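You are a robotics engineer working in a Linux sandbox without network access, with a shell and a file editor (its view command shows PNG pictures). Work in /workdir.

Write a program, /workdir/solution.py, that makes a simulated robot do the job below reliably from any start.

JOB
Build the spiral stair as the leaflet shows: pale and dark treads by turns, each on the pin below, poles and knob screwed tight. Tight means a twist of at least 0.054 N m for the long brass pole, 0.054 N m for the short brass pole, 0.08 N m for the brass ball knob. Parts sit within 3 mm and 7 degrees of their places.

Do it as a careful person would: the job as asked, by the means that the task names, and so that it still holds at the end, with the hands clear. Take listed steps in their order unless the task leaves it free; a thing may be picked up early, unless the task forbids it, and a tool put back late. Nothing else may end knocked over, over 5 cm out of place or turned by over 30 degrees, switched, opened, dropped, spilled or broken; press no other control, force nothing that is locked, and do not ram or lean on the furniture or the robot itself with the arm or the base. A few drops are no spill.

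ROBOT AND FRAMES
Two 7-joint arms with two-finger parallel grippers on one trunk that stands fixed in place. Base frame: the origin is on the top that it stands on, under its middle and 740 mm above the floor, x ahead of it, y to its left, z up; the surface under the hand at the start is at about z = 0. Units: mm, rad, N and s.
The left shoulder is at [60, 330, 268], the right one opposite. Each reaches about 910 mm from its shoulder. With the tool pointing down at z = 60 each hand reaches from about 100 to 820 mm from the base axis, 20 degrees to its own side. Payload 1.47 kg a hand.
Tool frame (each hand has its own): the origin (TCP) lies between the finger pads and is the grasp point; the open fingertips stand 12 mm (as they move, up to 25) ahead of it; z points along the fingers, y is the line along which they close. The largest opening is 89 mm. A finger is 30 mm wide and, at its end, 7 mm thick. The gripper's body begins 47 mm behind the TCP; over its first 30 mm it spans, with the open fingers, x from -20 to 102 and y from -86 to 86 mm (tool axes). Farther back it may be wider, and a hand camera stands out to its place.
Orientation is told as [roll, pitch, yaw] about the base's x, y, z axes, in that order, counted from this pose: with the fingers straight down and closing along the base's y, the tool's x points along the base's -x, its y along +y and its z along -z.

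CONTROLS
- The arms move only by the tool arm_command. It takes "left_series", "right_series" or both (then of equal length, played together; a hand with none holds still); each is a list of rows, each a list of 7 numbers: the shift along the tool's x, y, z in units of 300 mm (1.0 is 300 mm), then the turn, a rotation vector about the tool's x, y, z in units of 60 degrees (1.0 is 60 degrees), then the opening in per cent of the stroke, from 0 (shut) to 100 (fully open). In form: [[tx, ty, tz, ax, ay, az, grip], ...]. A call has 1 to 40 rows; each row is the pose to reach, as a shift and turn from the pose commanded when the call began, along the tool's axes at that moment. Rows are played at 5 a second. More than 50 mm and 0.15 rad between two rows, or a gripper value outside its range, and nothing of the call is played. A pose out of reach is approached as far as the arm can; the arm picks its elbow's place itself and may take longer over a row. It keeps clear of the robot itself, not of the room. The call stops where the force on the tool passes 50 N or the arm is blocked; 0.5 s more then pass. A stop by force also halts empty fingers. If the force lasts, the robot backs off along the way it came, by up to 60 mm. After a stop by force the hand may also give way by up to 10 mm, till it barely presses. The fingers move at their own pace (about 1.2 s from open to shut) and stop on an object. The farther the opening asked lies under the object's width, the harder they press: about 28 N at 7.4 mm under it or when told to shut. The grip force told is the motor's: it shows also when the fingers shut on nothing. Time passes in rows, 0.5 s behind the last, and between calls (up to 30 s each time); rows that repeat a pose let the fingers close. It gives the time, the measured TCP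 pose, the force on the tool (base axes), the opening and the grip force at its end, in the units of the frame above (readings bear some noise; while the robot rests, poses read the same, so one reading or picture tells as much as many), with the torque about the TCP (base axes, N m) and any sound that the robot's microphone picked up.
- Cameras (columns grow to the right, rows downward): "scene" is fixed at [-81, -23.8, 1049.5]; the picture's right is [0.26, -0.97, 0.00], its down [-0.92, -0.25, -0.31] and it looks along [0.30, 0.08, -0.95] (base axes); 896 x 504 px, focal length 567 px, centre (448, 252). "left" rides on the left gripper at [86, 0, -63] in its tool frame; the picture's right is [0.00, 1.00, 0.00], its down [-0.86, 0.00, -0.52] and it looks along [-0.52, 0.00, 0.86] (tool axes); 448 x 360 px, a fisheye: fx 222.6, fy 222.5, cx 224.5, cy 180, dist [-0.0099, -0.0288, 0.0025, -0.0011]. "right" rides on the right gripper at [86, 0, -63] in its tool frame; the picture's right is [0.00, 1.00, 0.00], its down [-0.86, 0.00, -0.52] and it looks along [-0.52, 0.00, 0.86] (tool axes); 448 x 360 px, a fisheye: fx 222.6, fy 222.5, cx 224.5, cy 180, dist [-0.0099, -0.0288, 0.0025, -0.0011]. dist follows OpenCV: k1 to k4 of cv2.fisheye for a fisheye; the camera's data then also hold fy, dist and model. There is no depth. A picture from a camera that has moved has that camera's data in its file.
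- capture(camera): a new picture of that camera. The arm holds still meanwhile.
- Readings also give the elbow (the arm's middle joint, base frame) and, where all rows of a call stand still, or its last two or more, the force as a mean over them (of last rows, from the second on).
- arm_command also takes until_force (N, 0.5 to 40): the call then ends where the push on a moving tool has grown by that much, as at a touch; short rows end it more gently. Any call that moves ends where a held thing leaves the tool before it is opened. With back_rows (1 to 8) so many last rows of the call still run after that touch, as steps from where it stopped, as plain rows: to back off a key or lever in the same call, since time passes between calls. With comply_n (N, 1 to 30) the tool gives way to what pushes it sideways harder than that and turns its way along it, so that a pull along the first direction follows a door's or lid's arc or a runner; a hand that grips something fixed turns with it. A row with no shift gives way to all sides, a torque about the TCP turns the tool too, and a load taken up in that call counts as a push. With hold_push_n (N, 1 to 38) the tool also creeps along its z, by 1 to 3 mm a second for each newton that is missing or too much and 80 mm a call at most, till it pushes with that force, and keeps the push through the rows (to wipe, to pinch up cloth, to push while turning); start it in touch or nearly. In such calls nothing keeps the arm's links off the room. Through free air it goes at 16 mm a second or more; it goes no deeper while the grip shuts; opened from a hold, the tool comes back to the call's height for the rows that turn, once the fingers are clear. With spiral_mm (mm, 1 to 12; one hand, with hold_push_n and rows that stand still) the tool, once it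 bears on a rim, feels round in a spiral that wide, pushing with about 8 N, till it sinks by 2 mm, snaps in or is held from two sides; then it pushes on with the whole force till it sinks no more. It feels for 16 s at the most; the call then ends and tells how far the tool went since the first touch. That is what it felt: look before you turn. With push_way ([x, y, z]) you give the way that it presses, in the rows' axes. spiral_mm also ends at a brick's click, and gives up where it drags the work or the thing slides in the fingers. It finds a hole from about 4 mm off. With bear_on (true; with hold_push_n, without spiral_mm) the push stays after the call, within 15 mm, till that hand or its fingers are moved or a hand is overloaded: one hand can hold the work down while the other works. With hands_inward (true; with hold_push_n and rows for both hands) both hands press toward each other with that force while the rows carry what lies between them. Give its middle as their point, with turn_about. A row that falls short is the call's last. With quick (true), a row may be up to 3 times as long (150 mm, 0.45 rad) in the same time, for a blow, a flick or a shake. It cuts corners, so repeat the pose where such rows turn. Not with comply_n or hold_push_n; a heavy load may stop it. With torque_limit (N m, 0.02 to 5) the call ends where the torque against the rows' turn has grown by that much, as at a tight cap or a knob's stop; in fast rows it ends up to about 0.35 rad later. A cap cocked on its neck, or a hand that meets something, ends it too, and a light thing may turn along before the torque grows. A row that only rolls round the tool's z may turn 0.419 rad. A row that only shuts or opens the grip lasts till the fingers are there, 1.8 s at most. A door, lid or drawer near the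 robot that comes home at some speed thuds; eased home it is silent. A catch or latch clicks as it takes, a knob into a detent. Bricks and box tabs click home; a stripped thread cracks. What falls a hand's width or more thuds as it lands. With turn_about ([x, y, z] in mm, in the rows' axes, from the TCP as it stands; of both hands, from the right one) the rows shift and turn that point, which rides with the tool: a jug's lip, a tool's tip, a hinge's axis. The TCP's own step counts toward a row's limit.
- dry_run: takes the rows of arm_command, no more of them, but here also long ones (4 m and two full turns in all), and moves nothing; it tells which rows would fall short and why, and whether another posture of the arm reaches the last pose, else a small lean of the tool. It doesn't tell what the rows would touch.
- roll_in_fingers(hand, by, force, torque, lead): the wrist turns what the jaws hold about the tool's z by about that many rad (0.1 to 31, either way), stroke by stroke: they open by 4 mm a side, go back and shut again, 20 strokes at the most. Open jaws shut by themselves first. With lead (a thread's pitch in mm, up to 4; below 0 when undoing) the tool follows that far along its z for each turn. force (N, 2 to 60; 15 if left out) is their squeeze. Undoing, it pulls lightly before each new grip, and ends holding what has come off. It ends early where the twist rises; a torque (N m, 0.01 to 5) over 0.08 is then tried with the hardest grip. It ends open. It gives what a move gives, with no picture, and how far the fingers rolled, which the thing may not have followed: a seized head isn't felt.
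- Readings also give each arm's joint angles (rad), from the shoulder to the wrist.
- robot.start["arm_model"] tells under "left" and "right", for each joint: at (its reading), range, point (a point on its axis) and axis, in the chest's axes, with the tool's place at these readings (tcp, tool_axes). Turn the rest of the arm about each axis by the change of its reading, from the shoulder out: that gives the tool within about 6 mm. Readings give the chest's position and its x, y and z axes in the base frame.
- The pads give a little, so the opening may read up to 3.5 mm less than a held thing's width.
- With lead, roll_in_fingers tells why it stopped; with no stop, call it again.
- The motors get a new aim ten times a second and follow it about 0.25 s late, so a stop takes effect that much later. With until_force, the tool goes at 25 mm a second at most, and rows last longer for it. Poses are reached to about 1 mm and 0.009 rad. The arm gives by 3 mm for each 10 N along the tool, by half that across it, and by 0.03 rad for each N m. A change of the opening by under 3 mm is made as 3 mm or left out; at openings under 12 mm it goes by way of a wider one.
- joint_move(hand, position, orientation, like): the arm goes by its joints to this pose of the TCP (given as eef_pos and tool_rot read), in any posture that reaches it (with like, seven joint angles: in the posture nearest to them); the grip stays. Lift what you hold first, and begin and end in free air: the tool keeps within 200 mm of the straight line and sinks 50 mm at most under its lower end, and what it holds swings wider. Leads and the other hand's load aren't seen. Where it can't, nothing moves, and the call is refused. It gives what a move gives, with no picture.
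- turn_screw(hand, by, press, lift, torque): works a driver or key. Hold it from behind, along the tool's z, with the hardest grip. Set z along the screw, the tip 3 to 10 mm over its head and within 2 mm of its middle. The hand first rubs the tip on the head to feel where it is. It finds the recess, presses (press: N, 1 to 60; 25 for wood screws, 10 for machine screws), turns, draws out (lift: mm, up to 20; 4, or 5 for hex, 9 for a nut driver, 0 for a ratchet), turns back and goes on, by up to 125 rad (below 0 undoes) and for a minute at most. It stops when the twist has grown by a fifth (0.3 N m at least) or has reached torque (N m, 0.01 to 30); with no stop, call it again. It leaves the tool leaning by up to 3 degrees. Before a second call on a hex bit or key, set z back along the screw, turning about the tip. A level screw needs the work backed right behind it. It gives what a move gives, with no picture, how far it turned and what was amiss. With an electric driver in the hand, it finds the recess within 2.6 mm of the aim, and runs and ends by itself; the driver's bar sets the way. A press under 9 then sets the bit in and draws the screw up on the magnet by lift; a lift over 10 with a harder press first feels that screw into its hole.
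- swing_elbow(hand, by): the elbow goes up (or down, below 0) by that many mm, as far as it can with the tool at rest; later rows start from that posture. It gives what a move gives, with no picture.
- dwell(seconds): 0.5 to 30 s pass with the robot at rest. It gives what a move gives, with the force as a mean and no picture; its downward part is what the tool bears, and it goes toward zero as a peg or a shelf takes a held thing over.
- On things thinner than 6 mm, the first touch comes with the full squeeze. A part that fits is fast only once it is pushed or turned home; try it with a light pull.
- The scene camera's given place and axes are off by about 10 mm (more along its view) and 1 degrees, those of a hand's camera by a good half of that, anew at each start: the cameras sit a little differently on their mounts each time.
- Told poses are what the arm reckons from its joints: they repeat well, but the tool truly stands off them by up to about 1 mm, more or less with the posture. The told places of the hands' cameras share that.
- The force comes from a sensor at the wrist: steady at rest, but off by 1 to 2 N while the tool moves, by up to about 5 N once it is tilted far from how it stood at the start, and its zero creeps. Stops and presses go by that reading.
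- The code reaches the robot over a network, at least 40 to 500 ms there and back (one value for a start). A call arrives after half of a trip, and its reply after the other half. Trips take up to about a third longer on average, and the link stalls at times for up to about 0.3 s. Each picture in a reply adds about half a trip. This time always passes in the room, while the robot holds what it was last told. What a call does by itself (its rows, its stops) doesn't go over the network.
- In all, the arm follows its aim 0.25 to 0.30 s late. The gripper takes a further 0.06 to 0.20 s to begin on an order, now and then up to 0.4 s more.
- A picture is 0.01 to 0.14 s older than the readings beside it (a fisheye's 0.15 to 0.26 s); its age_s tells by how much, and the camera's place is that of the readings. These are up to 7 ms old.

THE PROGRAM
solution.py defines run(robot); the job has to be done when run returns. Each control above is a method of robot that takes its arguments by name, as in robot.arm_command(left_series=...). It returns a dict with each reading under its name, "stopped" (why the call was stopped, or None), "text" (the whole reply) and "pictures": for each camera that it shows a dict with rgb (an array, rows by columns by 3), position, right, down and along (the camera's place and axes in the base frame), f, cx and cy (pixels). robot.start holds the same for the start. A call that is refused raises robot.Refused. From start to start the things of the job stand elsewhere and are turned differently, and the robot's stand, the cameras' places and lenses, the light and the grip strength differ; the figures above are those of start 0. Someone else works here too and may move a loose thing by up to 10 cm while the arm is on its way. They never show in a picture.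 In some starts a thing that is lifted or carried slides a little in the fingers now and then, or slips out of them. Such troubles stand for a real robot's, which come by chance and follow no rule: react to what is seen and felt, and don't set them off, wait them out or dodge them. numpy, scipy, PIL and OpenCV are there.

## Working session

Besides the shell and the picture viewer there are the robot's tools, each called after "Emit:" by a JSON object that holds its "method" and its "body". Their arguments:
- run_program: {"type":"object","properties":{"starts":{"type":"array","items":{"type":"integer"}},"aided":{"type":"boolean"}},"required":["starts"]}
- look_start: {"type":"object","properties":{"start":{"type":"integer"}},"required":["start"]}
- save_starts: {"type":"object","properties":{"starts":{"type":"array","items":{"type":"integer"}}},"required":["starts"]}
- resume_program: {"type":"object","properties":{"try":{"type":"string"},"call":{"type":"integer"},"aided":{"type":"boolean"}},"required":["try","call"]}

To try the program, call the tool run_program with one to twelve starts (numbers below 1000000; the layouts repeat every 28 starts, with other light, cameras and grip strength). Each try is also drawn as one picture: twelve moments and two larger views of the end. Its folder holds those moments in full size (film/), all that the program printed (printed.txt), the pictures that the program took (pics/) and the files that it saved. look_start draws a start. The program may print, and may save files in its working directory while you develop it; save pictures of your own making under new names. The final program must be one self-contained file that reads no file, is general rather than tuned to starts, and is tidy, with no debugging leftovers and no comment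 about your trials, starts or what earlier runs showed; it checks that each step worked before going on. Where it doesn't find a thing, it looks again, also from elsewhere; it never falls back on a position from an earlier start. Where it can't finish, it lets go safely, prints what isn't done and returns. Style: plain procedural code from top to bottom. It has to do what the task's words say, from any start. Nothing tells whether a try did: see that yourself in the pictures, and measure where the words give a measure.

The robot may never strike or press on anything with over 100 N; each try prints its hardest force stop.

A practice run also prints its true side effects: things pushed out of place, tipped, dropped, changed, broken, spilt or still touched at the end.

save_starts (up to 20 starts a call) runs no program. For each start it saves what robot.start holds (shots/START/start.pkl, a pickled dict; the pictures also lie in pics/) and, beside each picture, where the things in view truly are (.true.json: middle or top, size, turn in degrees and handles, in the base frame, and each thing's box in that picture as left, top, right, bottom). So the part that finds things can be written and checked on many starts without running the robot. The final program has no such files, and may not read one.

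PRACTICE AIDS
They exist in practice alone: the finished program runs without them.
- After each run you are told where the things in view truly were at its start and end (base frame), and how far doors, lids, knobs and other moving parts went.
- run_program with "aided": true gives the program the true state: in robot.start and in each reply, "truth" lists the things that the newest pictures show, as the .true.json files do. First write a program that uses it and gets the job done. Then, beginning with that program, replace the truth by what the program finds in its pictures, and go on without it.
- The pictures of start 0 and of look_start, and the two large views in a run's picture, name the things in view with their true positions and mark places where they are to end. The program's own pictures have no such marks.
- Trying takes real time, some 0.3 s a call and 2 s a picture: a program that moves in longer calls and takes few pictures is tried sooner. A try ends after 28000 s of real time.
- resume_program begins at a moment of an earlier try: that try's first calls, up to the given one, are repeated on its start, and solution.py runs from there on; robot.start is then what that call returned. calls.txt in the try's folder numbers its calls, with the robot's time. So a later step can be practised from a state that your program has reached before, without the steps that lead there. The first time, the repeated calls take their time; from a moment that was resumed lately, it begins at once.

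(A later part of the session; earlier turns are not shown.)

```bash
cd /workdir; cat src/c_motion.py; cat src/a_shapes.py
```

```text
# ---------------------------------------------------------------- the arms and the room round them

def make_arm(start, name):
    model, chest = start["arm_model"][name], np.array(start["chest position"])
    axes = np.array(model["axis"], float)
    u, _, vt = np.linalg.svd(np.array(model["tool_axes"], float).T)
    return Record(name=name, side=1 if name == "right" else -1, at=np.array(model["at"]), limits=np.array(model["range"]),
                  points=np.array(model["point"]) + chest, axes=axes / norm(axes)[:, None],
                  tool=(np.array(model["tcp"]) + chest, u @ vt), mount=np.zeros(6), grip=100.0, held=None, parked=False)


def forward(arm, q):
    """The tool's pose and the joints' points and axes at these joint angles."""
    shift, R, points, axes = np.zeros(3), np.eye(3), [], []
    for point, axis, change in zip(arm.points, arm.axes, q - arm.at):
        points.append(R @ point + shift)
        axes.append(R @ axis)
        step = turn(axis * change)
        shift, R = shift + R @ (point - step @ point), R @ step
    return chain((shift, R), arm.tool), np.array(points), np.array(axes)


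def solve(arm, pose, q, free=range(7)):
    """The joint angles nearest to q that reach a pose, or None."""
    q, free = np.array(q, float), list(free)
    for _ in range(30):
        (p, R), points, axes = forward(arm, q)
        error = np.r_[(pose[0] - p) / 300, turn_between(R, pose[1])]
        if norm(error) < 2e-3:
            return q
        J = np.c_[np.cross(axes, p - points) / 300, axes].T[:, free]
        change = J.T @ np.linalg.solve(J @ J.T + 1e-4 * np.eye(6), error)
        q[free] += change * min(1, 0.5 / abs(change).max())
    return None


def posture(arm, pose):
    """The joint angles with the elbow up that reach a pose, or None."""
    wrist = pose[0] - 250 * pose[1][:, 2] - arm.points[0]
    bearing = np.arctan2(wrist[1], wrist[0])
    guess = [bearing * arm.side, 0.2, 0, 1.8, 0, 1.2, arm.side * (bearing - heading(pose[1]) - np.pi)]
    q = solve(arm, pose, guess, (0, 1, 3, 4, 5, 6))
    if q is not None:
        q[6] = wrap(q[6])
    return q


def within_limits(arm, q, margin):
    return q is not None and bool(np.all((q > arm.limits[:, 0] + margin) & (q < arm.limits[:, 1] - margin)))


def link_spheres(arm, q):
    """Spheres over the arm: seven on the column and upper arm, then the elbow, forearm and wrist."""
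    (tcp, R), points, axes = forward(arm, q)
    shoulder, elbow, wrist, flange = points[1], points[3], points[5], tcp - 160 * R[:, 2]
    forearm = axes[4] * np.sign(axes[4] @ (wrist - elbow))
    links = [(shoulder * [1, 1, 0], shoulder - 90 * UP, 4, 66), (shoulder, (shoulder + elbow) / 2, 3, 78),
             ((shoulder + 3 * elbow) / 4, elbow, 2, 78), (wrist - 250 * forearm, wrist, 6, 56),
             (flange - 95 * R[:, 2], flange - 10 * R[:, 2], 3, 50)]
    return np.array([[*middle, r] for a, b, n, r in links for middle in np.linspace(a, b, n)])


def hand_corners(boxes):
    return np.vstack([boxes[:, [i, j, k]] for i in (0, 1) for j in (2, 3) for k in (4, 5)])


def box_gap(boxes, spheres):
    beyond = np.maximum(boxes[:, 0::2] - spheres[:, None, :3], spheres[:, None, :3] - boxes[:, 1::2])
    return (norm(np.maximum(beyond, 0)) + np.minimum(beyond.max(2), 0) - spheres[:, 3:]).min()


def sphere_gap(a, b):
    return (cdist(a[:, :3], b[:, :3]) - a[:, 3:] - b[:, 3]).min()


def bench_round(x, y):
    """What the arms keep out of round a plinth at (x, y): boxes, and the leaning leaflet with its side edges."""
    far = 2000
    boxes = [[-far, far, -far, far, -far, -1],                          # the bench
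             [x - 125, x + 220, y - 400, y + 400, -far, MAT_TOP - 1],   # the mat
             [x + 385, far, -far, far, -far, far],                      # the wall behind
             [-far, far, -far, y - 650, -far, far],                     # the wall on the right
             [x + 200, far, -far, far, 590, far],                       # the shelf
             [x - 150, far, y + 450, far, -far, 45],                    # cloths beside the mat
             [x - 150, far, y + 490, far, -far, 100],
             [x - 100, far, -far, y - 425, -far, 60],
             [-far, 70, -50, 50, -far, 95], [-far, 20, -40, 40, -far, far]]   # the scene camera's post
    edges = [[x + 221 + 0.485 * up, y + side, 0.875 * up, 7] for side in (-236, 220) for up in range(0, 310, 12)]
    return Record(boxes=np.array(boxes, float), edges=np.array(edges), middle=np.array([x, y]))


def partner(job, arm):
    return job.arms[HANDS[arm.name == "right"]]


def things(job):
    return job.built + job.loose + job.fixtures


def obstacles(job, arm, without=()):
    """Spheres over the things that stand about and over the other arm."""
    other = partner(job, arm)
    hand = outward(other.aim, np.array([[0, 0, 0], [0, -35, -50], [0, 35, -50], [60, 0, -80], [-10, 0, -110]], float))
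    parts = [spheres_at(part.kind, part.pose) for part in things(job) if not any(part is out for out in (arm.held, *without))]
    return np.vstack(parts + [job.bench.edges, link_spheres(other, other.q) + [0, 0, 0, 40], np.c_[hand, np.full(5, 70)]])


def clearance(job, arm, q, pose, width, cloud, load=None):
    """The smallest gap round the arm, its hand and the hand's load (spheres in the tool's axes)."""
    boxes, links = hand_boxes(width), link_spheres(arm, q)
    corners = outward(pose, hand_corners(boxes))
    probes = np.vstack([np.c_[corners, np.zeros(len(corners))], links[6:]])
    near = np.vstack([cloud[norm(cloud[:, :3] - pose[0]) < 200 + cloud[:, 3]], links[:7] + [0, 0, 0, 10]])
    gaps = [box_gap(boxes, np.c_[inward(pose, near[:, :3]), near[:, 3]]), sphere_gap(links[6:], cloud),
            sphere_gap(links[13:], links[:6]) + 20]
    if load is not None:
        carried = np.c_[outward(pose, load[:, :3]), load[:, 3]]
        probes = np.vstack([probes, carried])
        gaps.append(sphere_gap(carried, near))
    x, y, z = (probes[:, :3] - [*job.bench.middle, 0]).T
    gaps.append((np.max([(215 - x) * 0.875 + z * 0.485, z - 270, y - 225, -241 - y], 0) - probes[:, 3]).min())   # the leaflet
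    probes[:len(corners), 2] += 4 * (inward(pose, corners)[:, 2] > 0)   # the fingertips may come close to the bench
    return min(*gaps, box_gap(job.bench.boxes, probes))


# ---------------------------------------------------------------- moving

def take_readings(job, reply):
    for arm in job.arms.values():
        arm.pose = np.array(reply[arm.name + "_eef_pos"], float), tool_axes(*reply[arm.name + "_tool_rot"])
        arm.q = np.array(reply[arm.name + "_joint angles"], float)
        arm.width = reply[arm.name + "_gripper_width"]
        arm.force = np.array(reply[arm.name + "_ft_force"], float)
        arm.moment = np.array(reply[arm.name + "_moment"], float)
    return reply


def at_pose(a, b, mm=3.0, angle=0.025):
    return norm(a[0] - b[0]) < mm and norm(turn_between(a[1], b[1])) < angle


def sweep(start, end, step=40.0):
    """Poses along the straight way from start to end, a row apart."""
    shift, swing = end[0] - start[0], turn_between(start[1], end[1])
    rows = int(max(norm(shift) / step, norm(swing) / 0.13)) + 1
    return [(start[0] + share * shift, turn(share * swing) @ start[1]) for share in np.arange(1, rows + 1) / rows]


def after_moving(job, arm, reply):
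    take_readings(job, reply)
    arm.parked = False
    if arm.held and "left the tool" in (reply["stopped"] or ""):
        arm.aim = arm.pose
        raise Trouble(f"the {release(job, arm).kind} slipped out of the fingers")
    return reply


def release(job, arm):
    """Note that the hand no longer holds its part, which now rests on whatever was below it."""
    part, arm.held = arm.held, None
    part.pose = chain(arm.pose, arm.in_hand)
    others = np.vstack([spheres_at(other.kind, other.pose) for other in things(job) if other is not part])
    while part.pose[0][2] + lowest(part.kind, part.pose[1]) > MAT_TOP + 5 and sphere_gap(spheres_at(part.kind, part.pose), others) > 0:
        part.pose = shifted(part.pose, -5 * UP)
    return part


def play(job, arm, poses, **options):
    """Send poses to an arm as rows. Returns why it stopped, or None."""
    while poses:
        batch, poses = poses[:40], poses[40:]
        rows = [[*(inward(arm.aim, p) / 300), *(turn_between(arm.aim[1], R) @ arm.aim[1] / (60 * DEG)), arm.grip] for p, R in batch]
        reply = after_moving(job, arm, job.robot.arm_command(**{arm.name + "_series": np.array(rows).tolist()}, **options))
        if reply["stopped"] or not at_pose(arm.pose, batch[-1], 5.0, 0.04):
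            arm.aim = arm.pose
            return reply["stopped"] or "it fell short"
        arm.aim = batch[-1]
    return None


def move(job, arm, pose, step=40.0):
    """A straight move through free air, which ends at rest."""
    stopped = play(job, arm, sweep(arm.aim, pose, step) + [pose] * 2)
    if stopped:
        raise Trouble(f"the {arm.name} arm stopped: {stopped}")


def feel(job, arm, pose, force, step=4.0):
    """A straight move that ends at a touch. Returns whether something stopped it."""
    return play(job, arm, sweep(arm.aim, pose, step), until_force=force) is not None


def set_grip(job, arm, percent):
    arm.grip = float(percent)
    play(job, arm, [arm.aim] * 3)


def line_gap(job, arm, q, poses, width, cloud, load=None):
    """The smallest gap along poses that are played as rows, and the joint angles at their end."""
    gap = np.inf
    for pose in poses:
        q = solve(arm, pose, q)
        if not within_limits(arm, q, 0.03) or np.hypot(q[1], q[5]) < 0.3:   # shoulder and wrist both straight: singular
            return -np.inf, None
        gap = min(gap, clearance(job, arm, q, pose, width, cloud, load))
    return gap, q


def crowding(job, arm, stops, width, cloud, load, least, margin, worst):
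    """How much a way through these joint angles comes within a margin of things; endless if that is worse than
    the worst, or where less than the least gap is left."""
    total = 0.0
    for a, b in zip(stops, stops[1:]):
        done, length = 0.0, abs(b - a).max()
        while done < length:
            q = a + (b - a) * done / length
            gap = clearance(job, arm, q, forward(arm, q)[0], width, cloud, load) if within_limits(arm, q, 0.05) else -np.inf
            stride = np.clip(gap / 400, 0.015, 0.08)
            done, total = done + stride, total + stride * max(margin - gap, 0) ** 2
            if gap < least or total >= worst:
                return np.inf
    return total


SWERVES = np.random.default_rng(0).uniform(-1, 1, (40, 7)) * [0.9, 0.6, 0.5, 0.4, 0.5, 0.5, 0.5]


def find_route(job, arm, goal, least=5.0, margin=0.0, swerves=([0, -0.35, 0, 0.25, 0, 0, 0],)):
    """The lowest way to a pose that keeps a margin, or else the roomiest: straight up, across by the joints
    (directly or with a swerve), straight down. None if there is none."""
    cloud, width = obstacles(job, arm), max(arm.width, arm.grip * 0.89)
    load = None if arm.held is None else spheres_at(arm.held.kind, arm.in_hand)
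    q_goal = posture(arm, goal)
    if not within_limits(arm, q_goal, 0.08):
        return None
    at_start, at_goal = (clearance(job, arm, q, pose, width, cloud, load) - 3 for q, pose in ((arm.q, arm.aim), (q_goal, goal)))
    best, worst = None, np.inf
    for height in [goal[0][2]] + [h for h in range(120, 481, 40) if h > goal[0][2] + 10]:
        top, over = (shifted(pose, max(height - pose[0][2], 0) * UP) for pose in (arm.aim, goal))
        rising, q_top = line_gap(job, arm, arm.q, sweep(arm.aim, top, 25), width, cloud, load)
        q_over = posture(arm, over)
        if rising < min(at_start, 3) or not within_limits(arm, q_over, 0.08):
            continue
        if line_gap(job, arm, q_over, sweep(over, goal, 25), width, cloud, load)[0] < np.clip(at_goal, 1, 3):
            continue
        for via in [[]] + [[(q_top + q_over) / 2 + swerve] for swerve in swerves]:
            stops = [q_top] + via + [q_over]
            cost = crowding(job, arm, stops, width, cloud, load, min(least, at_start), margin, 0.8 * worst)
            if cost == 0:
                return top, stops, over
            if cost < worst:
                best, worst = (top, stops, over), cost
    return best


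def travel(job, arm, goal, detour=True):
    """Bring a hand, with what it holds, to a pose in free air; by way of its resting place if need be."""
    route = find_route(job, arm, goal, 2.0, 15.0) or find_route(job, arm, goal, 2.0, 15.0, SWERVES)
    if route is None and detour:
        travel(job, arm, rest_pose(job, arm), False)
        return travel(job, arm, goal, False)
    if route is None:
        raise Trouble(f"no clear way for the {arm.name} arm")
    top, stops, over = route
    if not at_pose(arm.aim, top):
        move(job, arm, top)
    hops = [q for a, b in zip(stops, stops[1:]) for q in np.linspace(a, b, int(abs(b - a).max() / 1.3) + 2)[1:]]
    for q, pose in zip(hops, [forward(arm, q)[0] for q in hops[:-1]] + [over]):
        angles = Rotation.from_matrix(pose[1] @ tool_axes(0, 0, 0).T).as_euler("xyz")
        try:
            reply = job.robot.joint_move(hand=arm.name, position=pose[0].tolist(), orientation=angles.tolist(), like=q.tolist())
        except job.robot.Refused as refusal:
            raise Trouble(f"the {arm.name} arm cannot go there: {refusal}")
        after_moving(job, arm, reply)
        arm.aim = pose if at_pose(arm.pose, pose) else arm.pose
        if reply["stopped"]:
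            raise Trouble(f"the {arm.name} arm stopped: {reply['stopped']}")
    move(job, arm, goal)


def camera_over(xy, height, pitch, yaw):
    """The tool's pose that puts its camera at a height over a spot."""
    R = tool_axes(0, pitch, yaw)
    return np.array([*xy, height]) - R @ [86, 0, -63], R


def rest_pose(job, arm):
    x, y = job.bench.middle
    return np.array([x + 5, y - arm.side * 400, 250]), tool_axes(0, 0, -arm.side * 130 * DEG)


def park(job, arm):
    if not arm.parked:
        travel(job, arm, rest_pose(job, arm))
        arm.parked = True


"""Build the model spiral stair: long pole, seven treads, short pole, four treads, landing, knob.

Everything is found with the hand cameras, by laying the parts' outlines over the pictures.
Lengths are in mm, angles in rad. A pose is a pair (position, rotation matrix).
"""
from types import SimpleNamespace as Record

import cv2
import numpy as np
from scipy.spatial.distance import cdist
from scipy.spatial.transform import Rotation

DEG = np.pi / 180
UP = np.array([0.0, 0.0, 1.0])
HANDS = ("right", "left")


class Trouble(Exception):
    """A step that did not work."""


# ---------------------------------------------------------------- poses

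def turn(vector):
    """The rotation matrix of a rotation vector."""
    return cv2.Rodrigues(np.asarray(vector, float))[0]


def turn_between(R0, R1):
    """The rotation vector, in base axes, that leads from R0 to R1."""
    return Rotation.from_matrix(R1 @ R0.T).as_rotvec()


def spin(angle):
    return turn(angle * UP)


def wrap(angle):
    return (angle + np.pi) % (2 * np.pi) - np.pi


def heading(R):
    """The turn about the vertical of a part or a tool, told by its y axis."""
    return np.arctan2(-R[0, 1], R[1, 1])


def lean(R):
    """How far a part is from upright."""
    return np.arccos(np.clip(R[2, 2], -1, 1))


def upright(way):
    """The least turn that points a direction straight up."""
    return Rotation.align_vectors([UP], [way])[0].as_matrix()


def tool_axes(roll, pitch, yaw):
    return Rotation.from_euler("xyz", [roll, pitch, yaw]).as_matrix() @ np.diag([-1.0, 1.0, -1.0])


def chain(a, b):
    return a[0] + a[1] @ b[0], a[1] @ b[1]


def invert(pose):
    return -pose[0] @ pose[1], pose[1].T


def shifted(pose, shift):
    return pose[0] + shift, pose[1]


def outward(pose, points):
    return points @ pose[1].T + pose[0]


def inward(pose, points):
    return (points - pose[0]) @ pose[1]


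def polar(radius, degrees):
    return radius * np.cos(degrees * DEG), radius * np.sin(degrees * DEG)


def norm(vectors):
    return np.linalg.norm(vectors, axis=-1)


# ---------------------------------------------------------------- the kit

MAT_TOP = 10.0
SLAB_TOP = 16.7          # over the plinth's foot
BOSS_TOP = 29.0
RISE = 17.0              # of one tread
FIRST_PIN = 120 * DEG    # in the plinth's axes
STUD = 9.0
BALL_MIDDLE = 19.0       # over the knob's foot
POLE_BODY = {"long pole": 119.0, "short pole": 86.0}
WEDGE = {"tread": 15 * DEG, "landing": 35 * DEG}   # the middle of a step's plate
DROOP = turn([*polar(2.3 * DEG, 130), 0])          # of a step that hangs on the pole


def prism(corners, z0, z1):
    return Record(form="prism", corners=np.array(corners, float), z0=z0, z1=z1)


def block(x0, x1, y0, y1, z0, z1):
    return prism([[x0, y0], [x1, y0], [x1, y1], [x0, y1]], z0, z1)


def rod(xy, r, z0, z1, rims=()):
    return Record(form="rod", xy=np.array(xy, float), r=r, z0=z0, z1=z1, rims=rims)


def rim(xy, r, z):
    return Record(form="rim", xy=np.array(xy, float), r=r, rims=(z,))


def ball(xy, r, z):
    return Record(form="ball", middle=np.array([*xy, z], float), r=r)


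def step_shape(end, balusters, height):
    """A hub with a wedge of a plate. The origin is under the hub, the pin's hole lies on x."""
    arc = [polar(68, a) for a in np.linspace(-9.2, end, round(end / 8) + 2)]
    solids = [prism([polar(12, -89)] + arc + [polar(12, end + 80)], 0, 6),
              rod((0, 0), 12, 0, RISE, (0, RISE)), rim((0, 0), 6.4, RISE), rim((57.2, 0), 2.8, 6)]
    for angle in balusters:
        solids += [rod(polar(63.2, angle), 1.27, 6, height), ball(polar(63.2, angle), 2.3, height)]
    return solids


def pole_shape(body):
    return [rod((0, 0), 6, 0, body - 1.2, (0, body - 1.2)), rod((0, 0), 3, body - 1.2, body + STUD - 0.6, (body + STUD - 0.6,))]


BOSS = [rod((0, 0), 12, SLAB_TOP, BOSS_TOP, (SLAB_TOP, BOSS_TOP)), rod((0, 0), 3, BOSS_TOP, 37.4, (37.4,))]
SHAPES = {
    "boss": BOSS,
    "plinth": [block(-80, 80, -80, 80, 0, SLAB_TOP), *BOSS, rod(polar(57.2, 120), 4.5, SLAB_TOP, BOSS_TOP, (SLAB_TOP, BOSS_TOP)),
               rod(polar(57.2, 120), 2, BOSS_TOP, 34.5)],
    "tread": step_shape(38.8, [10.5], 62.6) + [rod(polar(57.2, 30), 4.5, 6, RISE, (RISE,)), rod(polar(57.2, 30), 2, RISE, 22.5)],
    "landing": step_shape(78.8, [10.5, 31.5, 52.5, 73.5], 69),
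    "long pole": pole_shape(POLE_BODY["long pole"]),
    "short pole": pole_shape(POLE_BODY["short pole"]),
    "knob": [rod((0, 0), 9, 0, 11, (0,)), ball((0, 0), 12, BALL_MIDDLE)],
    "holder": [block(-40, 40, -11, 11, 0, 18)],
}


def spheres_of(solids):
    """Spheres (x, y, z, r) that stand in for a shape where clearances are reckoned."""
    found = []
    for s in solids:
        if s.form == "ball":
            found.append([*s.middle, s.r])
        elif s.form == "rod":
            r = max(s.r, 3)
            found += [[*s.xy, z, r + 1] for z in np.linspace(s.z0 + r / 2, s.z1 - r / 2, int((s.z1 - s.z0) / (1.5 * r)) + 2)]
        elif s.form == "prism":
            r, middle = (s.z1 - s.z0) / 2 + 1, s.corners.mean(0)
            inset = s.corners - (s.corners - middle) / norm(s.corners - middle)[:, None] * r
            for share in np.linspace(1, 0, int(norm(inset - middle).min() / (3 * r)) + 2, endpoint=False):
                ring = middle + share * (inset - middle)
                for a, b in zip(ring, np.roll(ring, -1, 0)):
                    found += [[*xy, (s.z0 + s.z1) / 2, r] for xy in np.linspace(a, b, int(norm(b - a) / (2 * r)) + 1, endpoint=False)]
    return np.array(found)


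SPHERES = {kind: spheres_of(solids) for kind, solids in SHAPES.items()}
SPHERES["landing"] = np.vstack([SPHERES["landing"], [[*polar(63.2, a), 65, 5] for a in range(10, 78, 6)]])


def spheres_at(kind, pose):
    return np.c_[outward(pose, SPHERES[kind][:, :3]), SPHERES[kind][:, 3]]


def hand_boxes(width):
    """The gripper with its camera as boxes (x0, x1, y0, y1, z0, z1) in the tool's axes."""
    half, tip = width / 2, 25 - 13 * (max(width - 30, 0) / 59) ** 2
    finger = [[-12.5, 12.5, half, half + 8, tip - 12, tip], [-16, 16, half, half + 13, -45, tip - 6],
              [-8, 8, half, half + 32, -45, tip - 43], [-8, 8, half, min(half + 51, 86), -62, -31]]
    other = [[x0, x1, -y1, -y0, z0, z1] for x0, x1, y0, y1, z0, z1 in finger]
    body = [[-27, 27, -53, 53, -85, -43], [-38, 38, -53, 53, -160, -85], [-53, 0, -18, 18, -120, -77],
            [38, 80, -12, 12, -120, -86], [70, 104, -22, 22, -90, -56]]
    return np.array(finger + other + body, float)
```

```bash
cd /workdir; sed -n 290,365p src/d_job.py; cat why.py; cat t_debug.py
```

```text
        for grip in grips:
            tool = chain(pose, grip.pose)
            gap = room(job, arm, tool, grip, rise, clouds[int(on_pole(job, pose))])
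            if gap > 4 and (grip.mounts or not on_pole(job, pose)):
                mark = grip.mark + 20 * sum(arm is other and at_pose(tool, tried, 10, 0.4) for other, tried in job.failed)
                found.append(Record(arm=arm, grip=grip, over=shifted(drawn_back(tool, grip), rise * UP), clouds=clouds,
                                    merit=min(gap, 12) - mark - norm(tool[0] - arm.points[0]) / 60))
    return sorted(found, key=lambda hold: -hold.merit)


def beside_stair(job, kind, seat, tool):
    """The tool's pose that holds a part clear over the stair and so far aside that the camera sees the stud."""
    tops = np.vstack([spheres_at(part.kind, part.pose) for part in job.built])
    clear = max(tip_height(job) + 10, (tops[:, 2] + tops[:, 3]).max() + 6 if kind in WEDGE else 0)
    toward_camera = tool[1][:, 0] * [1, 1, 0] / norm(tool[1][:2, 0])
    return shifted(tool, toward_camera * (42 if kind in WEDGE else -22) + (clear - seat[0][2]) * UP)


def first_that_fits(job, part, holds, goals, on_stair=False):
    """The first hold with room and a clear way to bring a part to one of these poses, as a move."""
    for hold in holds:
        arm, grip = hold.arm, hold.grip
        for goal in goals:
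            tool = chain(goal, grip.pose)
            over = beside_stair(job, part.kind, goal, tool) if on_stair else shifted(tool, HOVER * UP)
            if (arm.side * (tool[0][1] - job.bench.middle[1]) < 200
                    and room(job, arm, tool, grip, over[0][2] - tool[0][2] + 15, hold.clouds[on_stair]) > 5
                    and find_route(*imagine(job, arm, hold.over, part, grip), over)):
                if not find_route(*imagine(job, arm, rest_pose(job, arm)), hold.over):
                    break
                if find_route(*imagine(job, arm, over), rest_pose(job, arm)):
                    return Record(arm=arm, grip=grip, goal=goal, on_stair=on_stair)
    return None


def places_for(job, part, turns):
    """Poses, turned like these about the vertical, in which a part touches the mat where that is freest."""
    cloud = np.vstack([spheres_at(other.kind, other.pose) for other in things(job) if other is not part])
    spots = np.array([[*(job.bench.middle + [x, y]), MAT_TOP] for x in range(-40, 111, 15) for y in range(-330, 331, 15)])
    merits = np.minimum((cdist(spots[:, :2], cloud[:, :2]) - cloud[:, 3]).min(1), 110) - norm(spots - part.pose[0]) / 25
    middle, poses = SPHERES[part.kind][:, :3].mean(0), []
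    for _ in range(5):
        spot = spots[merits.argmax()]
        merits[norm(spots - spot) < 70] = -np.inf
        for R in [spin(a) @ R for R in turns for a in np.arange(0, 360, 45) * DEG]:
            poses.append((spot - [*(R @ middle)[:2], lowest(part.kind, R)], R))
    return [pose for pose in poses if sphere_gap(spheres_at(part.kind, pose), cloud) > 8]


def has_fallen(part):
    return part.kind in WEDGE and lean(part.pose[1]) > 40 * DEG


def resting_places(job, part):
    """Where a part can be put down: upright or, a round one, lying. A fallen step is let go on an edge,
    so tilted that it settles upright."""
    if has_fallen(part):
        way = turn_between(part.pose[1], upright(part.pose[1][:, 2]) @ part.pose[1])
        return [pose for tilt in (40, 55) for pose in places_for(job, part, [turn(way * (1 - tilt * DEG / norm(way))) @ part.pose[1]])]
    lying = [] if part.kind in WEDGE else [KNOB_LYING if part.kind == "knob" else turn([0, 90 * DEG, 0])]
    return places_for(job, part, [np.eye(3)]) + (places_for(job, part, lying) if lying else [])


def moves_by_way_of(job, step, part, pose, places, stops):
    """Moves that bring a part from a pose on to the stair, putting it down at so many of these places between."""
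    if not stops:
        grips = [grip for grip in GRIPS[part.kind] if grip.mounts and (part.kind in WEDGE or lean(pose[1]) < 0.3)]
        last = first_that_fits(job, part, holds_at(job, part, pose, grips), seats(job, step), True)
        return last and [last]
    hopeful = list(places)
    for hold in holds_at(job, part, pose, GRIPS[part.kind])[:20]:
        while first := first_that_fits(job, part, [hold], hopeful):
            rest = moves_by_way_of(job, step, part, first.goal, places, stops - 1)
            if rest:
                return [first] + rest
            hopeful = [place for place in hopeful if place is not first.goal]
import sys; sys.path.insert(0,'/workdir')
from mockjob import *
import mockjob
keep={}
oc=S.choose
def ch(job,step):
    try: return oc(job,step)
    except Trouble:
        keep['job']=job; keep['step']=step; raise SystemExit
mockjob.choose=ch
try: one(int(sys.argv[1]))
except SystemExit: pass
job,step=keep['job'],keep['step']
print(step.name,job.bench.middle,[np.round(f.pose[0]) for f in job.fixtures])
part=[p for p in job.loose if p.kind==step.kind and (p.kind!='tread' or p.pale==step.pale)][0]
print(np.round(part.pose[0]),round(heading(part.pose[1])/DEG))
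best=[]
for arm in job.arms.values():
    cl=clouds_for(job,arm,part)
    for g in GRIPS[part.kind]:
        tool=chain(part.pose,g.pose); gap=room(job,arm,tool,g,75,cl[0])
        if gap>-50: best.append((round(float(gap),1),arm.name,g.width,round(heading(tool[1])/DEG),round(180-lean(tool[1])/DEG),mock.explain(S,job,arm,posture(arm,tool),tool,40,cl[0]),bool(find_route(*imagine(job,arm,rest_pose(job,arm)),shifted(tool,75*UP)))))
for b in sorted(best,key=lambda b:-b[0])[:12]: print(b)
if len(sys.argv)>2:
    arm=job.arms[sys.argv[2]]
    for g in GRIPS[part.kind]:
        tool=chain(part.pose,g.pose)
        if tool[1][2,2]<-.5:
            print(round(heading(tool[1])/DEG),round(180-lean(tool[1])/DEG),g.width,[None if q is None else np.round(q,2).tolist() for q in (posture(arm,shifted(tool,75*UP)),posture(arm,tool))])


# ======== development wrapper
import pickle as _pk, time as _tm, traceback as _tb, functools as _ft, copy as _cp
_print=print; _OUT=open('debug.txt','w')
def print(*a): _print(*a,file=_OUT,flush=True)
_LOG=[]; _J=[None]; _T={}
def _r(a,n=1): return np.round(np.array(a,float),n).tolist()
def _ps(p): return f"{_r(p[0])} y{heading(p[1])/DEG:.1f} l{lean(p[1])/DEG:.1f}"
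def _state(job):
    f=lambda L:[dict(p.__dict__) for p in L]
    return dict(built=f(job.built),loose=f(job.loose),fixtures=f(job.fixtures),nsteps=len(job.steps),bench=job.bench.middle,
      arms={h:{k:(v if k!='held' else (v and v.kind)) for k,v in a.__dict__.items()} for h,a in job.arms.items()})
class _Rob:
    def __init__(s,r): s.r=r; s.n=0; s.start=r.start; s.Refused=r.Refused; s.last=r.start
    def __getattr__(s,k):
        def f(**kw):
            s.n+=1; rep=getattr(s.r,k)(**kw); s.last=rep
            if k=='capture':
                pic=dict(rep['pictures'][kw['camera']]); pic['rgb']=np.array(pic['rgb'])
                _LOG.append(dict(n=s.n,hand=kw['camera'],pic=pic,truth=rep.get('truth'),state=_cp.deepcopy(_state(_J[0])),where=[x.name for x in _tb.extract_stack()[-6:-1]]))
            if (k=='roll_in_fingers' and rep.get('stopped')) or 'spiral_mm' in kw or (rep.get('stopped') and not ('until_force' in kw and 'as much as was asked' in rep['stopped'])) or 'out of reach' in rep.get('text',''):
                print('   ',s.n,k,[l[:230] for l in rep['text'].split('\n') if not l.startswith(('left_','right_','chest','left j','right j'))],rep.get('left_eef_pos'),rep.get('right_eef_pos'))
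            snd=[l for l in rep.get('text','').split('\n') if 'sound' in l.lower() or 'heard' in l.lower()]
            if snd: print('    SOUND',s.n,k,snd)
            return rep
        return f
def _wrap(name,after):
    f=globals()[name]
    @_ft.wraps(f)
    def g(*a,**k):
        before=_cp.deepcopy(a[1].in_hand) if name=='see_load' else _tm.process_time()
        r=f(*a,**k); s=after(r,before,*a,**k)
        if s: print(f'  [{_J[0].robot.n}] {name}',s)
        return r
    globals()[name]=g
_take=take_readings
def take_readings(job,reply):
    _J[0]=job; return _take(job,reply)
_Q=[]
_bf=best_fit
def best_fit(*a,**k):
    r=_bf(*a,**k); _Q.append(r.quality); _T['fit']=r; return r
_wrap('take_stock',lambda r,t,job,v,sp=(): f"{r} {len(v)}v {_tm.process_time()-t:.0f}s stair {_ps(job.built[0].pose)} "+' '.join(f"{p.kind[:3]}{p.quality:.2f}"+(('P' if p.pale else 'D') if p.kind=='tread' else '')+(f"/l{lean(p.pose[1])/DEG:.0f}" if lean(p.pose[1])>.4 else '') for p in job.loose))
_wrap('choose',lambda r,t,job,st: f"{st.name}: {_ps(r[0].pose)} {_tm.process_time()-t:.1f}s "+' > '.join(f"{m.arm.name} y{heading(m.grip.pose[1])/DEG:.0f} l{180-lean(m.grip.pose[1])/DEG:.0f} w{m.grip.width}"+('' if m.on_stair else ' to '+_ps(m.goal)) for m in r[1]))
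_wrap('pick_up',lambda r,t,job,arm,part,grip: f"{_ps(part.pose)} q{_Q[-1]:.2f} w{arm.width}")
_wrap('see_load',lambda r,b,job,arm,view: f"q{_Q[-2]:.2f}/{_Q[-1]:.2f} d{_r(arm.in_hand[0]-b[0])} r{_r(turn_between(b[1],arm.in_hand[1])/DEG)} w{arm.width}")
_wrap('line_up',lambda r,t,job,arm,st,seat: f"stair {_ps(job.built[0].pose)} axis {_r(chain(r,arm.in_hand)[0])} tool {_ps(r)}")
_wrap('feel',lambda r,t,job,arm,pose,force,step=4: (f"{r} off {_r(arm.pose[0]-pose[0])} F{_r(arm.force)} w{arm.width}" if r or step<=1 else None))
_wrap('check_seated',lambda r,t,job,part,view: f"q{_Q[-1]:.2f} d{_r(_T['fit'].pose[0]-part.pose[0])} r{_r(turn_between(part.pose[1],_T['fit'].pose[1])@part.pose[1]/DEG)}")
_wrap('find_fallen',lambda r,t,v,kind,spot,known: f"{kind} at {_r(spot,0)}: "+(f"{_ps(r.pose)} q{r.quality:.2f}" if r else 'none'))
_wrap('left_on_pole',lambda r,t,job,v,kind: f"{bool(r)} {_ps(_T['fit'].pose)} q{_Q[-1]:.2f}")
_ds=do_step
def do_step(job,step):
    _LOG.append(dict(n=job.robot.n,state=_cp.deepcopy(_state(job)),where=['step',step.name])); return _ds(job,step)
def _restore(rob,run_name,n):
    L=_pk.load(open(f'/workdir/runs/{run_name}/log.pkl','rb')); st=[e for e in L if e['n']<=n][-1]['state']; R=Record
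    job=R(robot=rob,built=[R(**p) for p in st['built']],loose=[R(**p) for p in st['loose']],fixtures=[R(**p) for p in st['fixtures']],bench=bench_round(*st['bench']),arms={h:R(**a) for h,a in st['arms'].items()},steps=leaflet()[-st['nsteps']:],failed=[],last=None)
    for a in job.arms.values():
        if a.held: a.held=min((p for p in job.loose if p.kind==a.held),key=lambda p:0)
    _J[0]=job; rob.n=n
    if 'left_eef_pos' in rob.start: take_readings(job,rob.start)
    return job
_run=run
def run(robot):
    t=_tm.time(); rob=_Rob(robot)
    try: _run(rob)
    except Exception: print(_tb.format_exc()[-900:])
    print('calls',rob.n,'real',round(_tm.time()-t),'robot',rob.last.get('time'))
    _pk.dump(_LOG,open('log.pkl','wb'))
    _OUT.close(); _print('END calls',rob.n,'real',round(_tm.time()-t),'left',len(_J[0].steps))
```

```bash
cd /workdir; for s in 46 40 34 47 38; do echo "== $s"; grep -v -E "^  \[[0-9]+\] (feel|line_up|see_load|pick_up|check_seated|choose)|is on|: none|roll_in" runs/028_start$s/debug.txt | cut -c1-150; done
```

```text
== 46
  [55] take_stock True 12v 18s stair [325.7, 19.3, 10.0] y0.3 l0.0 tre0.86P tre0.86P tre0.85P tre0.83P tre0.82D tre0.78D tre0.77D tre0.74D tre0.68P tr
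    68 arm_command ['time: 127.4', 'stopped in row 5 (left hand): the held thing left the tool; the commanded pose is now the measured one'] [437.4, 3
long pole: the long pole slipped out of the fingers
  [104] take_stock True 9v 14s stair [325.1, 19.6, 10.0] y0.2 l0.0 tre0.88P tre0.81D tre0.81D tre0.79P tre0.78P tre0.76D tre0.75P tre0.73D tre0.73P tr
tread 3: it sticks on the pole; lining it up again
tread 3: it does not go down on its pin
  [291] take_stock True 9v 13s stair [324.8, 21.8, 10.0] y1.4 l0.0 tre0.89P tre0.89P tre0.85P tre0.81D tre0.79D tre0.76D tre0.72D tre0.72P lan0.68 tre
tread 5: it does not go down on its pin; lining it up again
tread 5: it does not go down on its pin
  [446] take_stock True 9v 13s stair [324.1, 21.5, 10.0] y0.6 l0.0 tre0.88P tre0.88P tre0.81P tre0.78D tre0.72D lan0.71 tre0.69D tre0.62P sho0.55 kno0
tread 5: it does not go down on its pin; lining it up again
tread 5: it does not go down on its pin
    530 joint_move ['time: 1115.1', 'heard: thud', 'stopped (right hand): the held thing left the tool; the commanded pose is now the measured one'] [
    SOUND 530 joint_move ['heard: thud']
tread 5: the tread slipped out of the fingers
  [567] take_stock True 9v 14s stair [324.2, 22.4, 10.0] y-0.5 l0.0 tre0.89P tre0.87P tre0.79D tre0.76P tre0.74D lan0.73 tre0.68D tre0.58P sho0.54 kno
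    580 joint_move ['time: 1204.8', 'heard: thud', 'stopped (right hand): the held thing left the tool; the commanded pose is now the measured one'] [
    SOUND 580 joint_move ['heard: thud']
tread 5: the tread slipped out of the fingers
  [617] take_stock True 9v 12s stair [324.2, 22.1, 10.0] y-0.5 l0.0 tre0.89P tre0.88P tre0.87P tre0.76D tre0.73D lan0.71 tre0.70D tre0.58P sho0.56 kno
tread 5: it does not go down on its pin; lining it up again
tread 5: it does not go down on its pin
  [726] take_stock True 9v 14s stair [324.3, 21.7, 10.0] y0.3 l0.0 tre0.88P tre0.88P tre0.80P tre0.78D lan0.72 tre0.72D tre0.70D tre0.62P sho0.54 kno0
    795 arm_command ['time: 1619.0', 'heard: thud', 'stopped in row 4 (left hand): the held thing left the tool; the commanded pose is now the measure
    SOUND 795 arm_command ['heard: thud']
tread 7: the tread slipped out of the fingers
  [835] take_stock True 9v 15s stair [324.7, 21.5, 10.0] y0.7 l0.0 tre0.88P tre0.87P tre0.78D tre0.73D lan0.66 tre0.52P sho0.53 kno0.64/l81
tread 8: it cannot be made out in the fingers; lining it up again
tread 8: it cannot be made out in the fingers
  [1000] take_stock True 9v 15s stair [325.3, 21.4, 10.0] y0.9 l0.0 tre0.87P tre0.83D lan0.74 tre0.72D tre0.59P kno0.65/l81
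    1011 arm_command ['time: 2105.1', 'stopped in row 6 (right hand): the held thing left the tool; the commanded pose is now the measured one'] [327.
tread 8: the tread slipped out of the fingers
  [1048] take_stock True 9v 14s stair [324.9, 21.7, 10.0] y1.1 l0.0 tre0.89P tre0.81D lan0.74 tre0.72D tre0.60P kno0.67/l81
calls 1277 real 2586 robot 2787.9
== 40
  [52] take_stock True 12v 18s stair [324.7, -80.4, 10.0] y-0.0 l0.0 tre0.90P tre0.83D tre0.82P tre0.81D tre0.81P tre0.80P tre0.78D tre0.78P tre0.77P 
    199 arm_command ['time: 463.1', 'stopped in row 6 (right hand): the held thing left the tool; the commanded pose is now the measured one'] [330.5,
tread 4: the tread slipped out of the fingers
  [239] take_stock True 9v 14s stair [324.6, -79.0, 10.0] y0.8 l0.0 tre0.87P tre0.86P tre0.82D tre0.80P tre0.80D tre0.78P tre0.77D lan0.73 tre0.72D sh
    271 arm_command ['time: 601.3', 'stopped in row 6 (right hand): the held thing left the tool; the commanded pose is now the measured one'] [331.2,
tread 4: the tread slipped out of the fingers
  [307] take_stock True 9v 13s stair [324.5, -79.0, 10.0] y1.0 l0.0 tre0.87P tre0.87P tre0.84D tre0.81P tre0.80D tre0.78P tre0.75D lan0.74 tre0.73D sh
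knob: it does not go on; lining it up again
knob: it does not go on
  [939] take_stock True 9v 13s stair [324.5, -78.0, 10.0] y4.0 l0.0 kno0.82
calls 978 real 2416 robot 2169.4
== 34
  [55] take_stock True 12v 18s stair [324.3, 20.6, 10.0] y0.1 l0.0 tre0.87P tre0.85P tre0.84D tre0.82P tre0.79D tre0.76D tre0.74P tre0.73D lan0.71 tre
tread 2: it is no longer where it was
  [155] take_stock True 9v 13s stair [325.4, 20.2, 10.0] y0.5 l0.0 tre0.85P tre0.79D tre0.79D tre0.77D tre0.75P tre0.74P tre0.73D tre0.71D lan0.68 tre
    403 arm_command ['time: 923.4', 'stopped in row 5 (left hand): the held thing left the tool; the commanded pose is now the measured one'] [173.7, 
tread 8: the tread slipped out of the fingers
  [445] take_stock True 9v 14s stair [324.1, 21.6, 10.0] y0.4 l0.0 tre0.84P tre0.74D tre0.70D lan0.66 tre0.58P kno0.68/l81
knob: it does not go on; lining it up again
knob: it does not go on
  [843] take_stock True 9v 14s stair [326.2, 21.0, 10.0] y2.6 l0.0 kno0.84
calls 887 real 2196 robot 1971.7
== 47
  [56] take_stock True 12v 18s stair [325.6, 19.7, 10.0] y0.1 l0.0 tre0.86P tre0.85P tre0.83P tre0.79D tre0.77D tre0.75D tre0.75D tre0.71D tre0.70P tr
tread 2: it sticks on the pole; lining it up again
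tread 2: it sticks on the pole
  [215] take_stock True 9v 13s stair [323.6, 21.0, 10.0] y0.3 l0.0 tre0.86P tre0.81D tre0.80D tre0.79D tre0.74D tre0.73P tre0.73P tre0.71P tre0.68D la
tread 11: it sticks on the pole; lining it up again
tread 11: it sticks on the pole
  [667] take_stock True 9v 16s stair [324.1, 20.8, 10.0] y1.2 l0.0 tre0.85P lan0.65 kno0.65/l81
tread 11: it sticks on the pole; lining it up again
calls 829 real 1975 robot 1961.6
== 38
  [55] take_stock True 12v 19s stair [324.8, 20.5, 10.0] y0.0 l0.0 tre0.88P tre0.87P tre0.85P tre0.85P tre0.84D tre0.82P tre0.79D tre0.79P tre0.79D tr
tread 10: it is no longer where it was
  [456] take_stock True 9v 17s stair [324.2, 21.0, 10.0] y0.5 l0.0 tre0.85P tre0.83D lan0.68 kno0.73/l81
knob: it does not go on; lining it up again
knob: it does not go on
  [783] take_stock True 9v 13s stair [324.4, 22.0, 10.0] y1.8 l0.0 kno0.85
calls 810 real 1938 robot 1670.8
```

```bash
cd /workdir; awk '/tread 1 is on/{f=1} f{print} /tread 2 is on/{exit}' runs/028_start47/debug.txt | cut -c1-170; echo; awk '/tread 10 is on/{f=1} f{print} /tread 11 is on/{exit}' runs/028_start47/debug.txt | cut -c1-170
```

```text
tread 1 is on
  [122] choose tread 2: [201.7, -86.4, 7.7] y108.3 l10.3 0.1s right y-135 l26 w24
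  [131] pick_up [202.2, -84.7, 8.4] y109.0 l10.1 q0.66 w23.8
  [135] see_load q0.75/0.75 d[0.9, 0.4, -0.1] r[0.9, 2.5, 0.3] w23.8
  [135] line_up stair [323.6, 20.6, 10.0] y0.7 l0.0 axis [323.9, 20.5, 56.0] tool [337.2, 23.3, 86.3] y15.7 l156.7
  [139] feel True off [-0.0, 0.1, 3.3] F[-0.7, -0.1, 0.9] w23.8
  [142] feel True off [-0.2, 0.8, 3.8] F[-0.8, 0.0, 0.9] w23.8
  [145] feel True off [0.1, -0.1, 3.5] F[-0.6, -0.2, 1.0] w23.8
  [148] feel False off [-0.6, 0.0, -0.0] F[-0.2, -0.1, -0.1] w23.8
  [149] feel True off [0.2, -0.0, 9.0] F[0.0, 0.0, 0.8] w23.8
tread 2: it sticks on the pole; lining it up again
  [153] see_load q0.75/0.75 d[0.2, 0.5, 0.3] r[-0.1, 0.2, -0.0] w23.8
  [153] line_up stair [324.0, 20.4, 10.0] y0.5 l0.0 axis [324.5, 20.9, 56.0] tool [338.1, 23.3, 86.6] y15.5 l156.9
  [157] feel True off [0.3, 0.2, 3.9] F[-0.6, 0.2, 1.0] w23.8
  [160] feel True off [-0.6, 0.3, 4.0] F[-0.9, 0.0, 1.1] w23.8
  [163] feel True off [1.3, -0.7, 5.1] F[-0.3, 0.2, 1.0] w23.8
  [166] feel True off [-0.4, -0.1, 2.9] F[-0.5, -0.2, 0.8] w23.8
  [169] feel False off [0.1, -0.0, 0.2] F[-0.2, 0.4, 0.0] w23.8
  [170] feel True off [-0.1, 0.2, 8.9] F[-1.0, -0.8, 1.3] w23.8
tread 2: it sticks on the pole
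  [174] see_load q0.82/0.82 d[-0.6, -1.0, -0.0] r[-0.1, -0.2, 0.3] w23.8
  [177] feel True off [-0.1, -0.2, 4.5] F[-0.6, 0.3, 0.9] w23.8
  [215] take_stock True 9v 13s stair [323.6, 21.0, 10.0] y0.3 l0.0 tre0.86P tre0.81D tre0.80D tre0.79D tre0.74D tre0.73P tre0.73P tre0.71P tre0.68D lan0.62 tre0.58P sho0.
  [215] choose tread 2: [225.3, 169.4, 10.1] y-15.0 l0.8 0.3s right y-150 l26 w24
  [229] pick_up [224.2, 169.3, 9.3] y-14.8 l0.6 q0.76 w24.1
  [236] see_load q0.69/0.69 d[1.5, 0.6, 1.8] r[0.4, 0.9, -0.1] w24.1
  [236] line_up stair [322.7, 20.2, 10.0] y0.1 l0.0 axis [323.6, 20.2, 56.0] tool [339.7, 19.4, 87.9] y-0.1 l154.7
  [240] feel False off [0.2, 0.8, 0.5] F[-1.1, 0.4, 0.1] w24.1
  [243] feel True off [0.4, 0.6, 1.3] F[-0.9, 0.5, 0.5] w24.1
  [246] check_seated q0.56 d[0.1, -0.4, -1.5] r[-0.2, -0.9, -0.1]
tread 2 is on

tread 10 is on
  [541] choose tread 11: [139.7, -249.4, 1.5] y-17.5 l7.9 1.4s right y-40 l40 w2.5 to [315.5, -270.5, 10.0] y135.0 l0.0 > right y-165 l26 w24
  [554] pick_up [139.6, -248.7, 1.3] y-17.5 l7.5 q0.80 w2.9
  [561] see_load q0.82/0.82 d[0.3, 1.7, 0.1] r[-1.5, 0.9, 0.5] w2.9
  [564] feel True off [-0.1, 0.7, 4.9] F[-0.7, 0.0, 0.2] w2.9
  [579] pick_up [316.0, -269.9, 9.1] y135.5 l0.6 q0.84 w24.1
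  [584] see_load q0.86/0.86 d[-0.9, -0.3, -0.2] r[-0.1, -0.1, 0.1] w24.1
  [584] line_up stair [323.6, 21.0, 10.0] y0.3 l0.0 axis [323.8, 22.2, 209.0] tool [320.7, 9.1, 239.7] y-104.6 l154.0
  [588] feel False off [0.8, 0.1, 3.4] F[-0.7, -0.4, 3.6] w24.1
  [591] feel False off [0.4, 0.5, 3.1] F[-1.6, -0.4, 3.1] w24.1
  [594] feel False off [0.0, 0.1, 3.6] F[-0.4, 0.2, 3.0] w24.1
  [597] feel False off [0.9, -0.6, 2.9] F[1.6, 0.0, 2.4] w24.1
  [600] feel False off [0.7, -0.5, 1.1] F[2.5, 0.9, 0.3] w24.1
  [601] feel True off [-0.1, -0.3, 18.2] F[1.4, -1.1, -0.2] w24.1
tread 11: it sticks on the pole; lining it up again
  [605] see_load q0.82/0.82 d[-1.6, 0.3, -1.2] r[-0.4, -10.2, 0.1] w24.1
  [605] line_up stair [323.8, 21.2, 10.0] y0.8 l0.0 axis [324.3, 21.8, 209.0] tool [320.5, 5.5, 236.8] y-103.8 l143.8
  [609] feel False off [0.5, 0.5, 3.4] F[-1.2, -0.4, 3.2] w24.1
  [612] feel False off [0.1, 0.5, 3.8] F[-2.0, -0.7, 3.3] w24.1
  [615] feel False off [0.4, 0.9, 3.1] F[-1.4, -0.5, 3.2] w24.1
  [618] feel False off [0.7, 0.1, 0.0] F[-0.1, -0.6, -1.1] w24.1
  [619] feel True off [0.9, 0.1, 18.0] F[-1.2, -0.8, -0.7] w24.1
tread 11: it sticks on the pole
  [624] see_load q0.58/0.85 d[-1.5, -0.3, -0.8] r[1.1, -10.8, -0.2] w24.1
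  [627] feel True off [0.2, -0.2, 9.6] F[-0.9, 0.0, -0.6] w24.1
  [667] take_stock True 9v 16s stair [324.1, 20.8, 10.0] y1.2 l0.0 tre0.85P lan0.65 kno0.65/l81
  [667] choose tread 11: [332.8, -308.5, 9.0] y90.0 l0.5 0.2s right y-165 l26 w24
  [679] pick_up [333.2, -308.1, 9.2] y90.0 l0.5 q0.84 w24.1
  [684] see_load q0.86/0.86 d[-0.3, -0.1, 0.1] r[0.0, -0.1, -0.2] w24.1
  [684] line_up stair [323.6, 21.2, 10.0] y1.1 l0.0 axis [323.5, 22.8, 209.0] tool [320.0, 8.7, 239.5] y-104.2 l153.9
  [688] feel False off [1.0, 0.1, 3.8] F[-1.1, -1.1, 3.3] w24.1
  [691] feel False off [0.4, 0.4, 3.0] F[-1.6, -0.9, 3.4] w24.1
  [694] feel False off [1.0, 0.0, 3.2] F[-1.5, -1.0, 3.4] w24.1
  [697] feel False off [1.2, -0.7, 3.0] F[1.0, -0.8, 3.2] w24.1
  [700] feel False off [1.4, -0.5, 0.8] F[2.0, 1.0, 0.1] w24.1
  [701] feel True off [0.4, -1.0, 17.1] F[1.5, -0.7, -1.6] w24.1
tread 11: it sticks on the pole; lining it up again
  [705] see_load q0.81/0.81 d[-2.0, 0.3, -0.7] r[0.5, -8.2, -0.2] w24.1
  [705] line_up stair [323.7, 20.7, 10.0] y1.3 l0.0 axis [323.9, 22.5, 209.0] tool [319.4, 6.5, 237.7] y-104.4 l145.7
  [709] feel False off [0.9, -0.1, 3.4] F[-1.0, -0.5, 3.0] w24.1
  [712] feel False off [0.2, 0.1, 3.5] F[-1.7, -0.6, 3.9] w24.1
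  [715] feel False off [0.9, -0.4, 3.4] F[-1.6, -0.2, 3.8] w24.1
  [718] feel False off [0.9, -0.2, 3.0] F[-0.3, -1.1, 2.8] w24.1
  [721] feel False off [1.1, -0.2, 2.6] F[0.8, -0.6, 2.7] w24.1
  [724] feel False off [0.4, -0.6, 0.5] F[1.5, 1.4, -0.3] w24.1
  [727] feel False off [-0.1, -1.0, 0.7] F[-1.0, -0.2, 0.8] w24.1
  [730] check_seated q0.74 d[-0.4, 0.1, -0.7] r[1.9, 0.0, 0.1]
tread 11 is on
```

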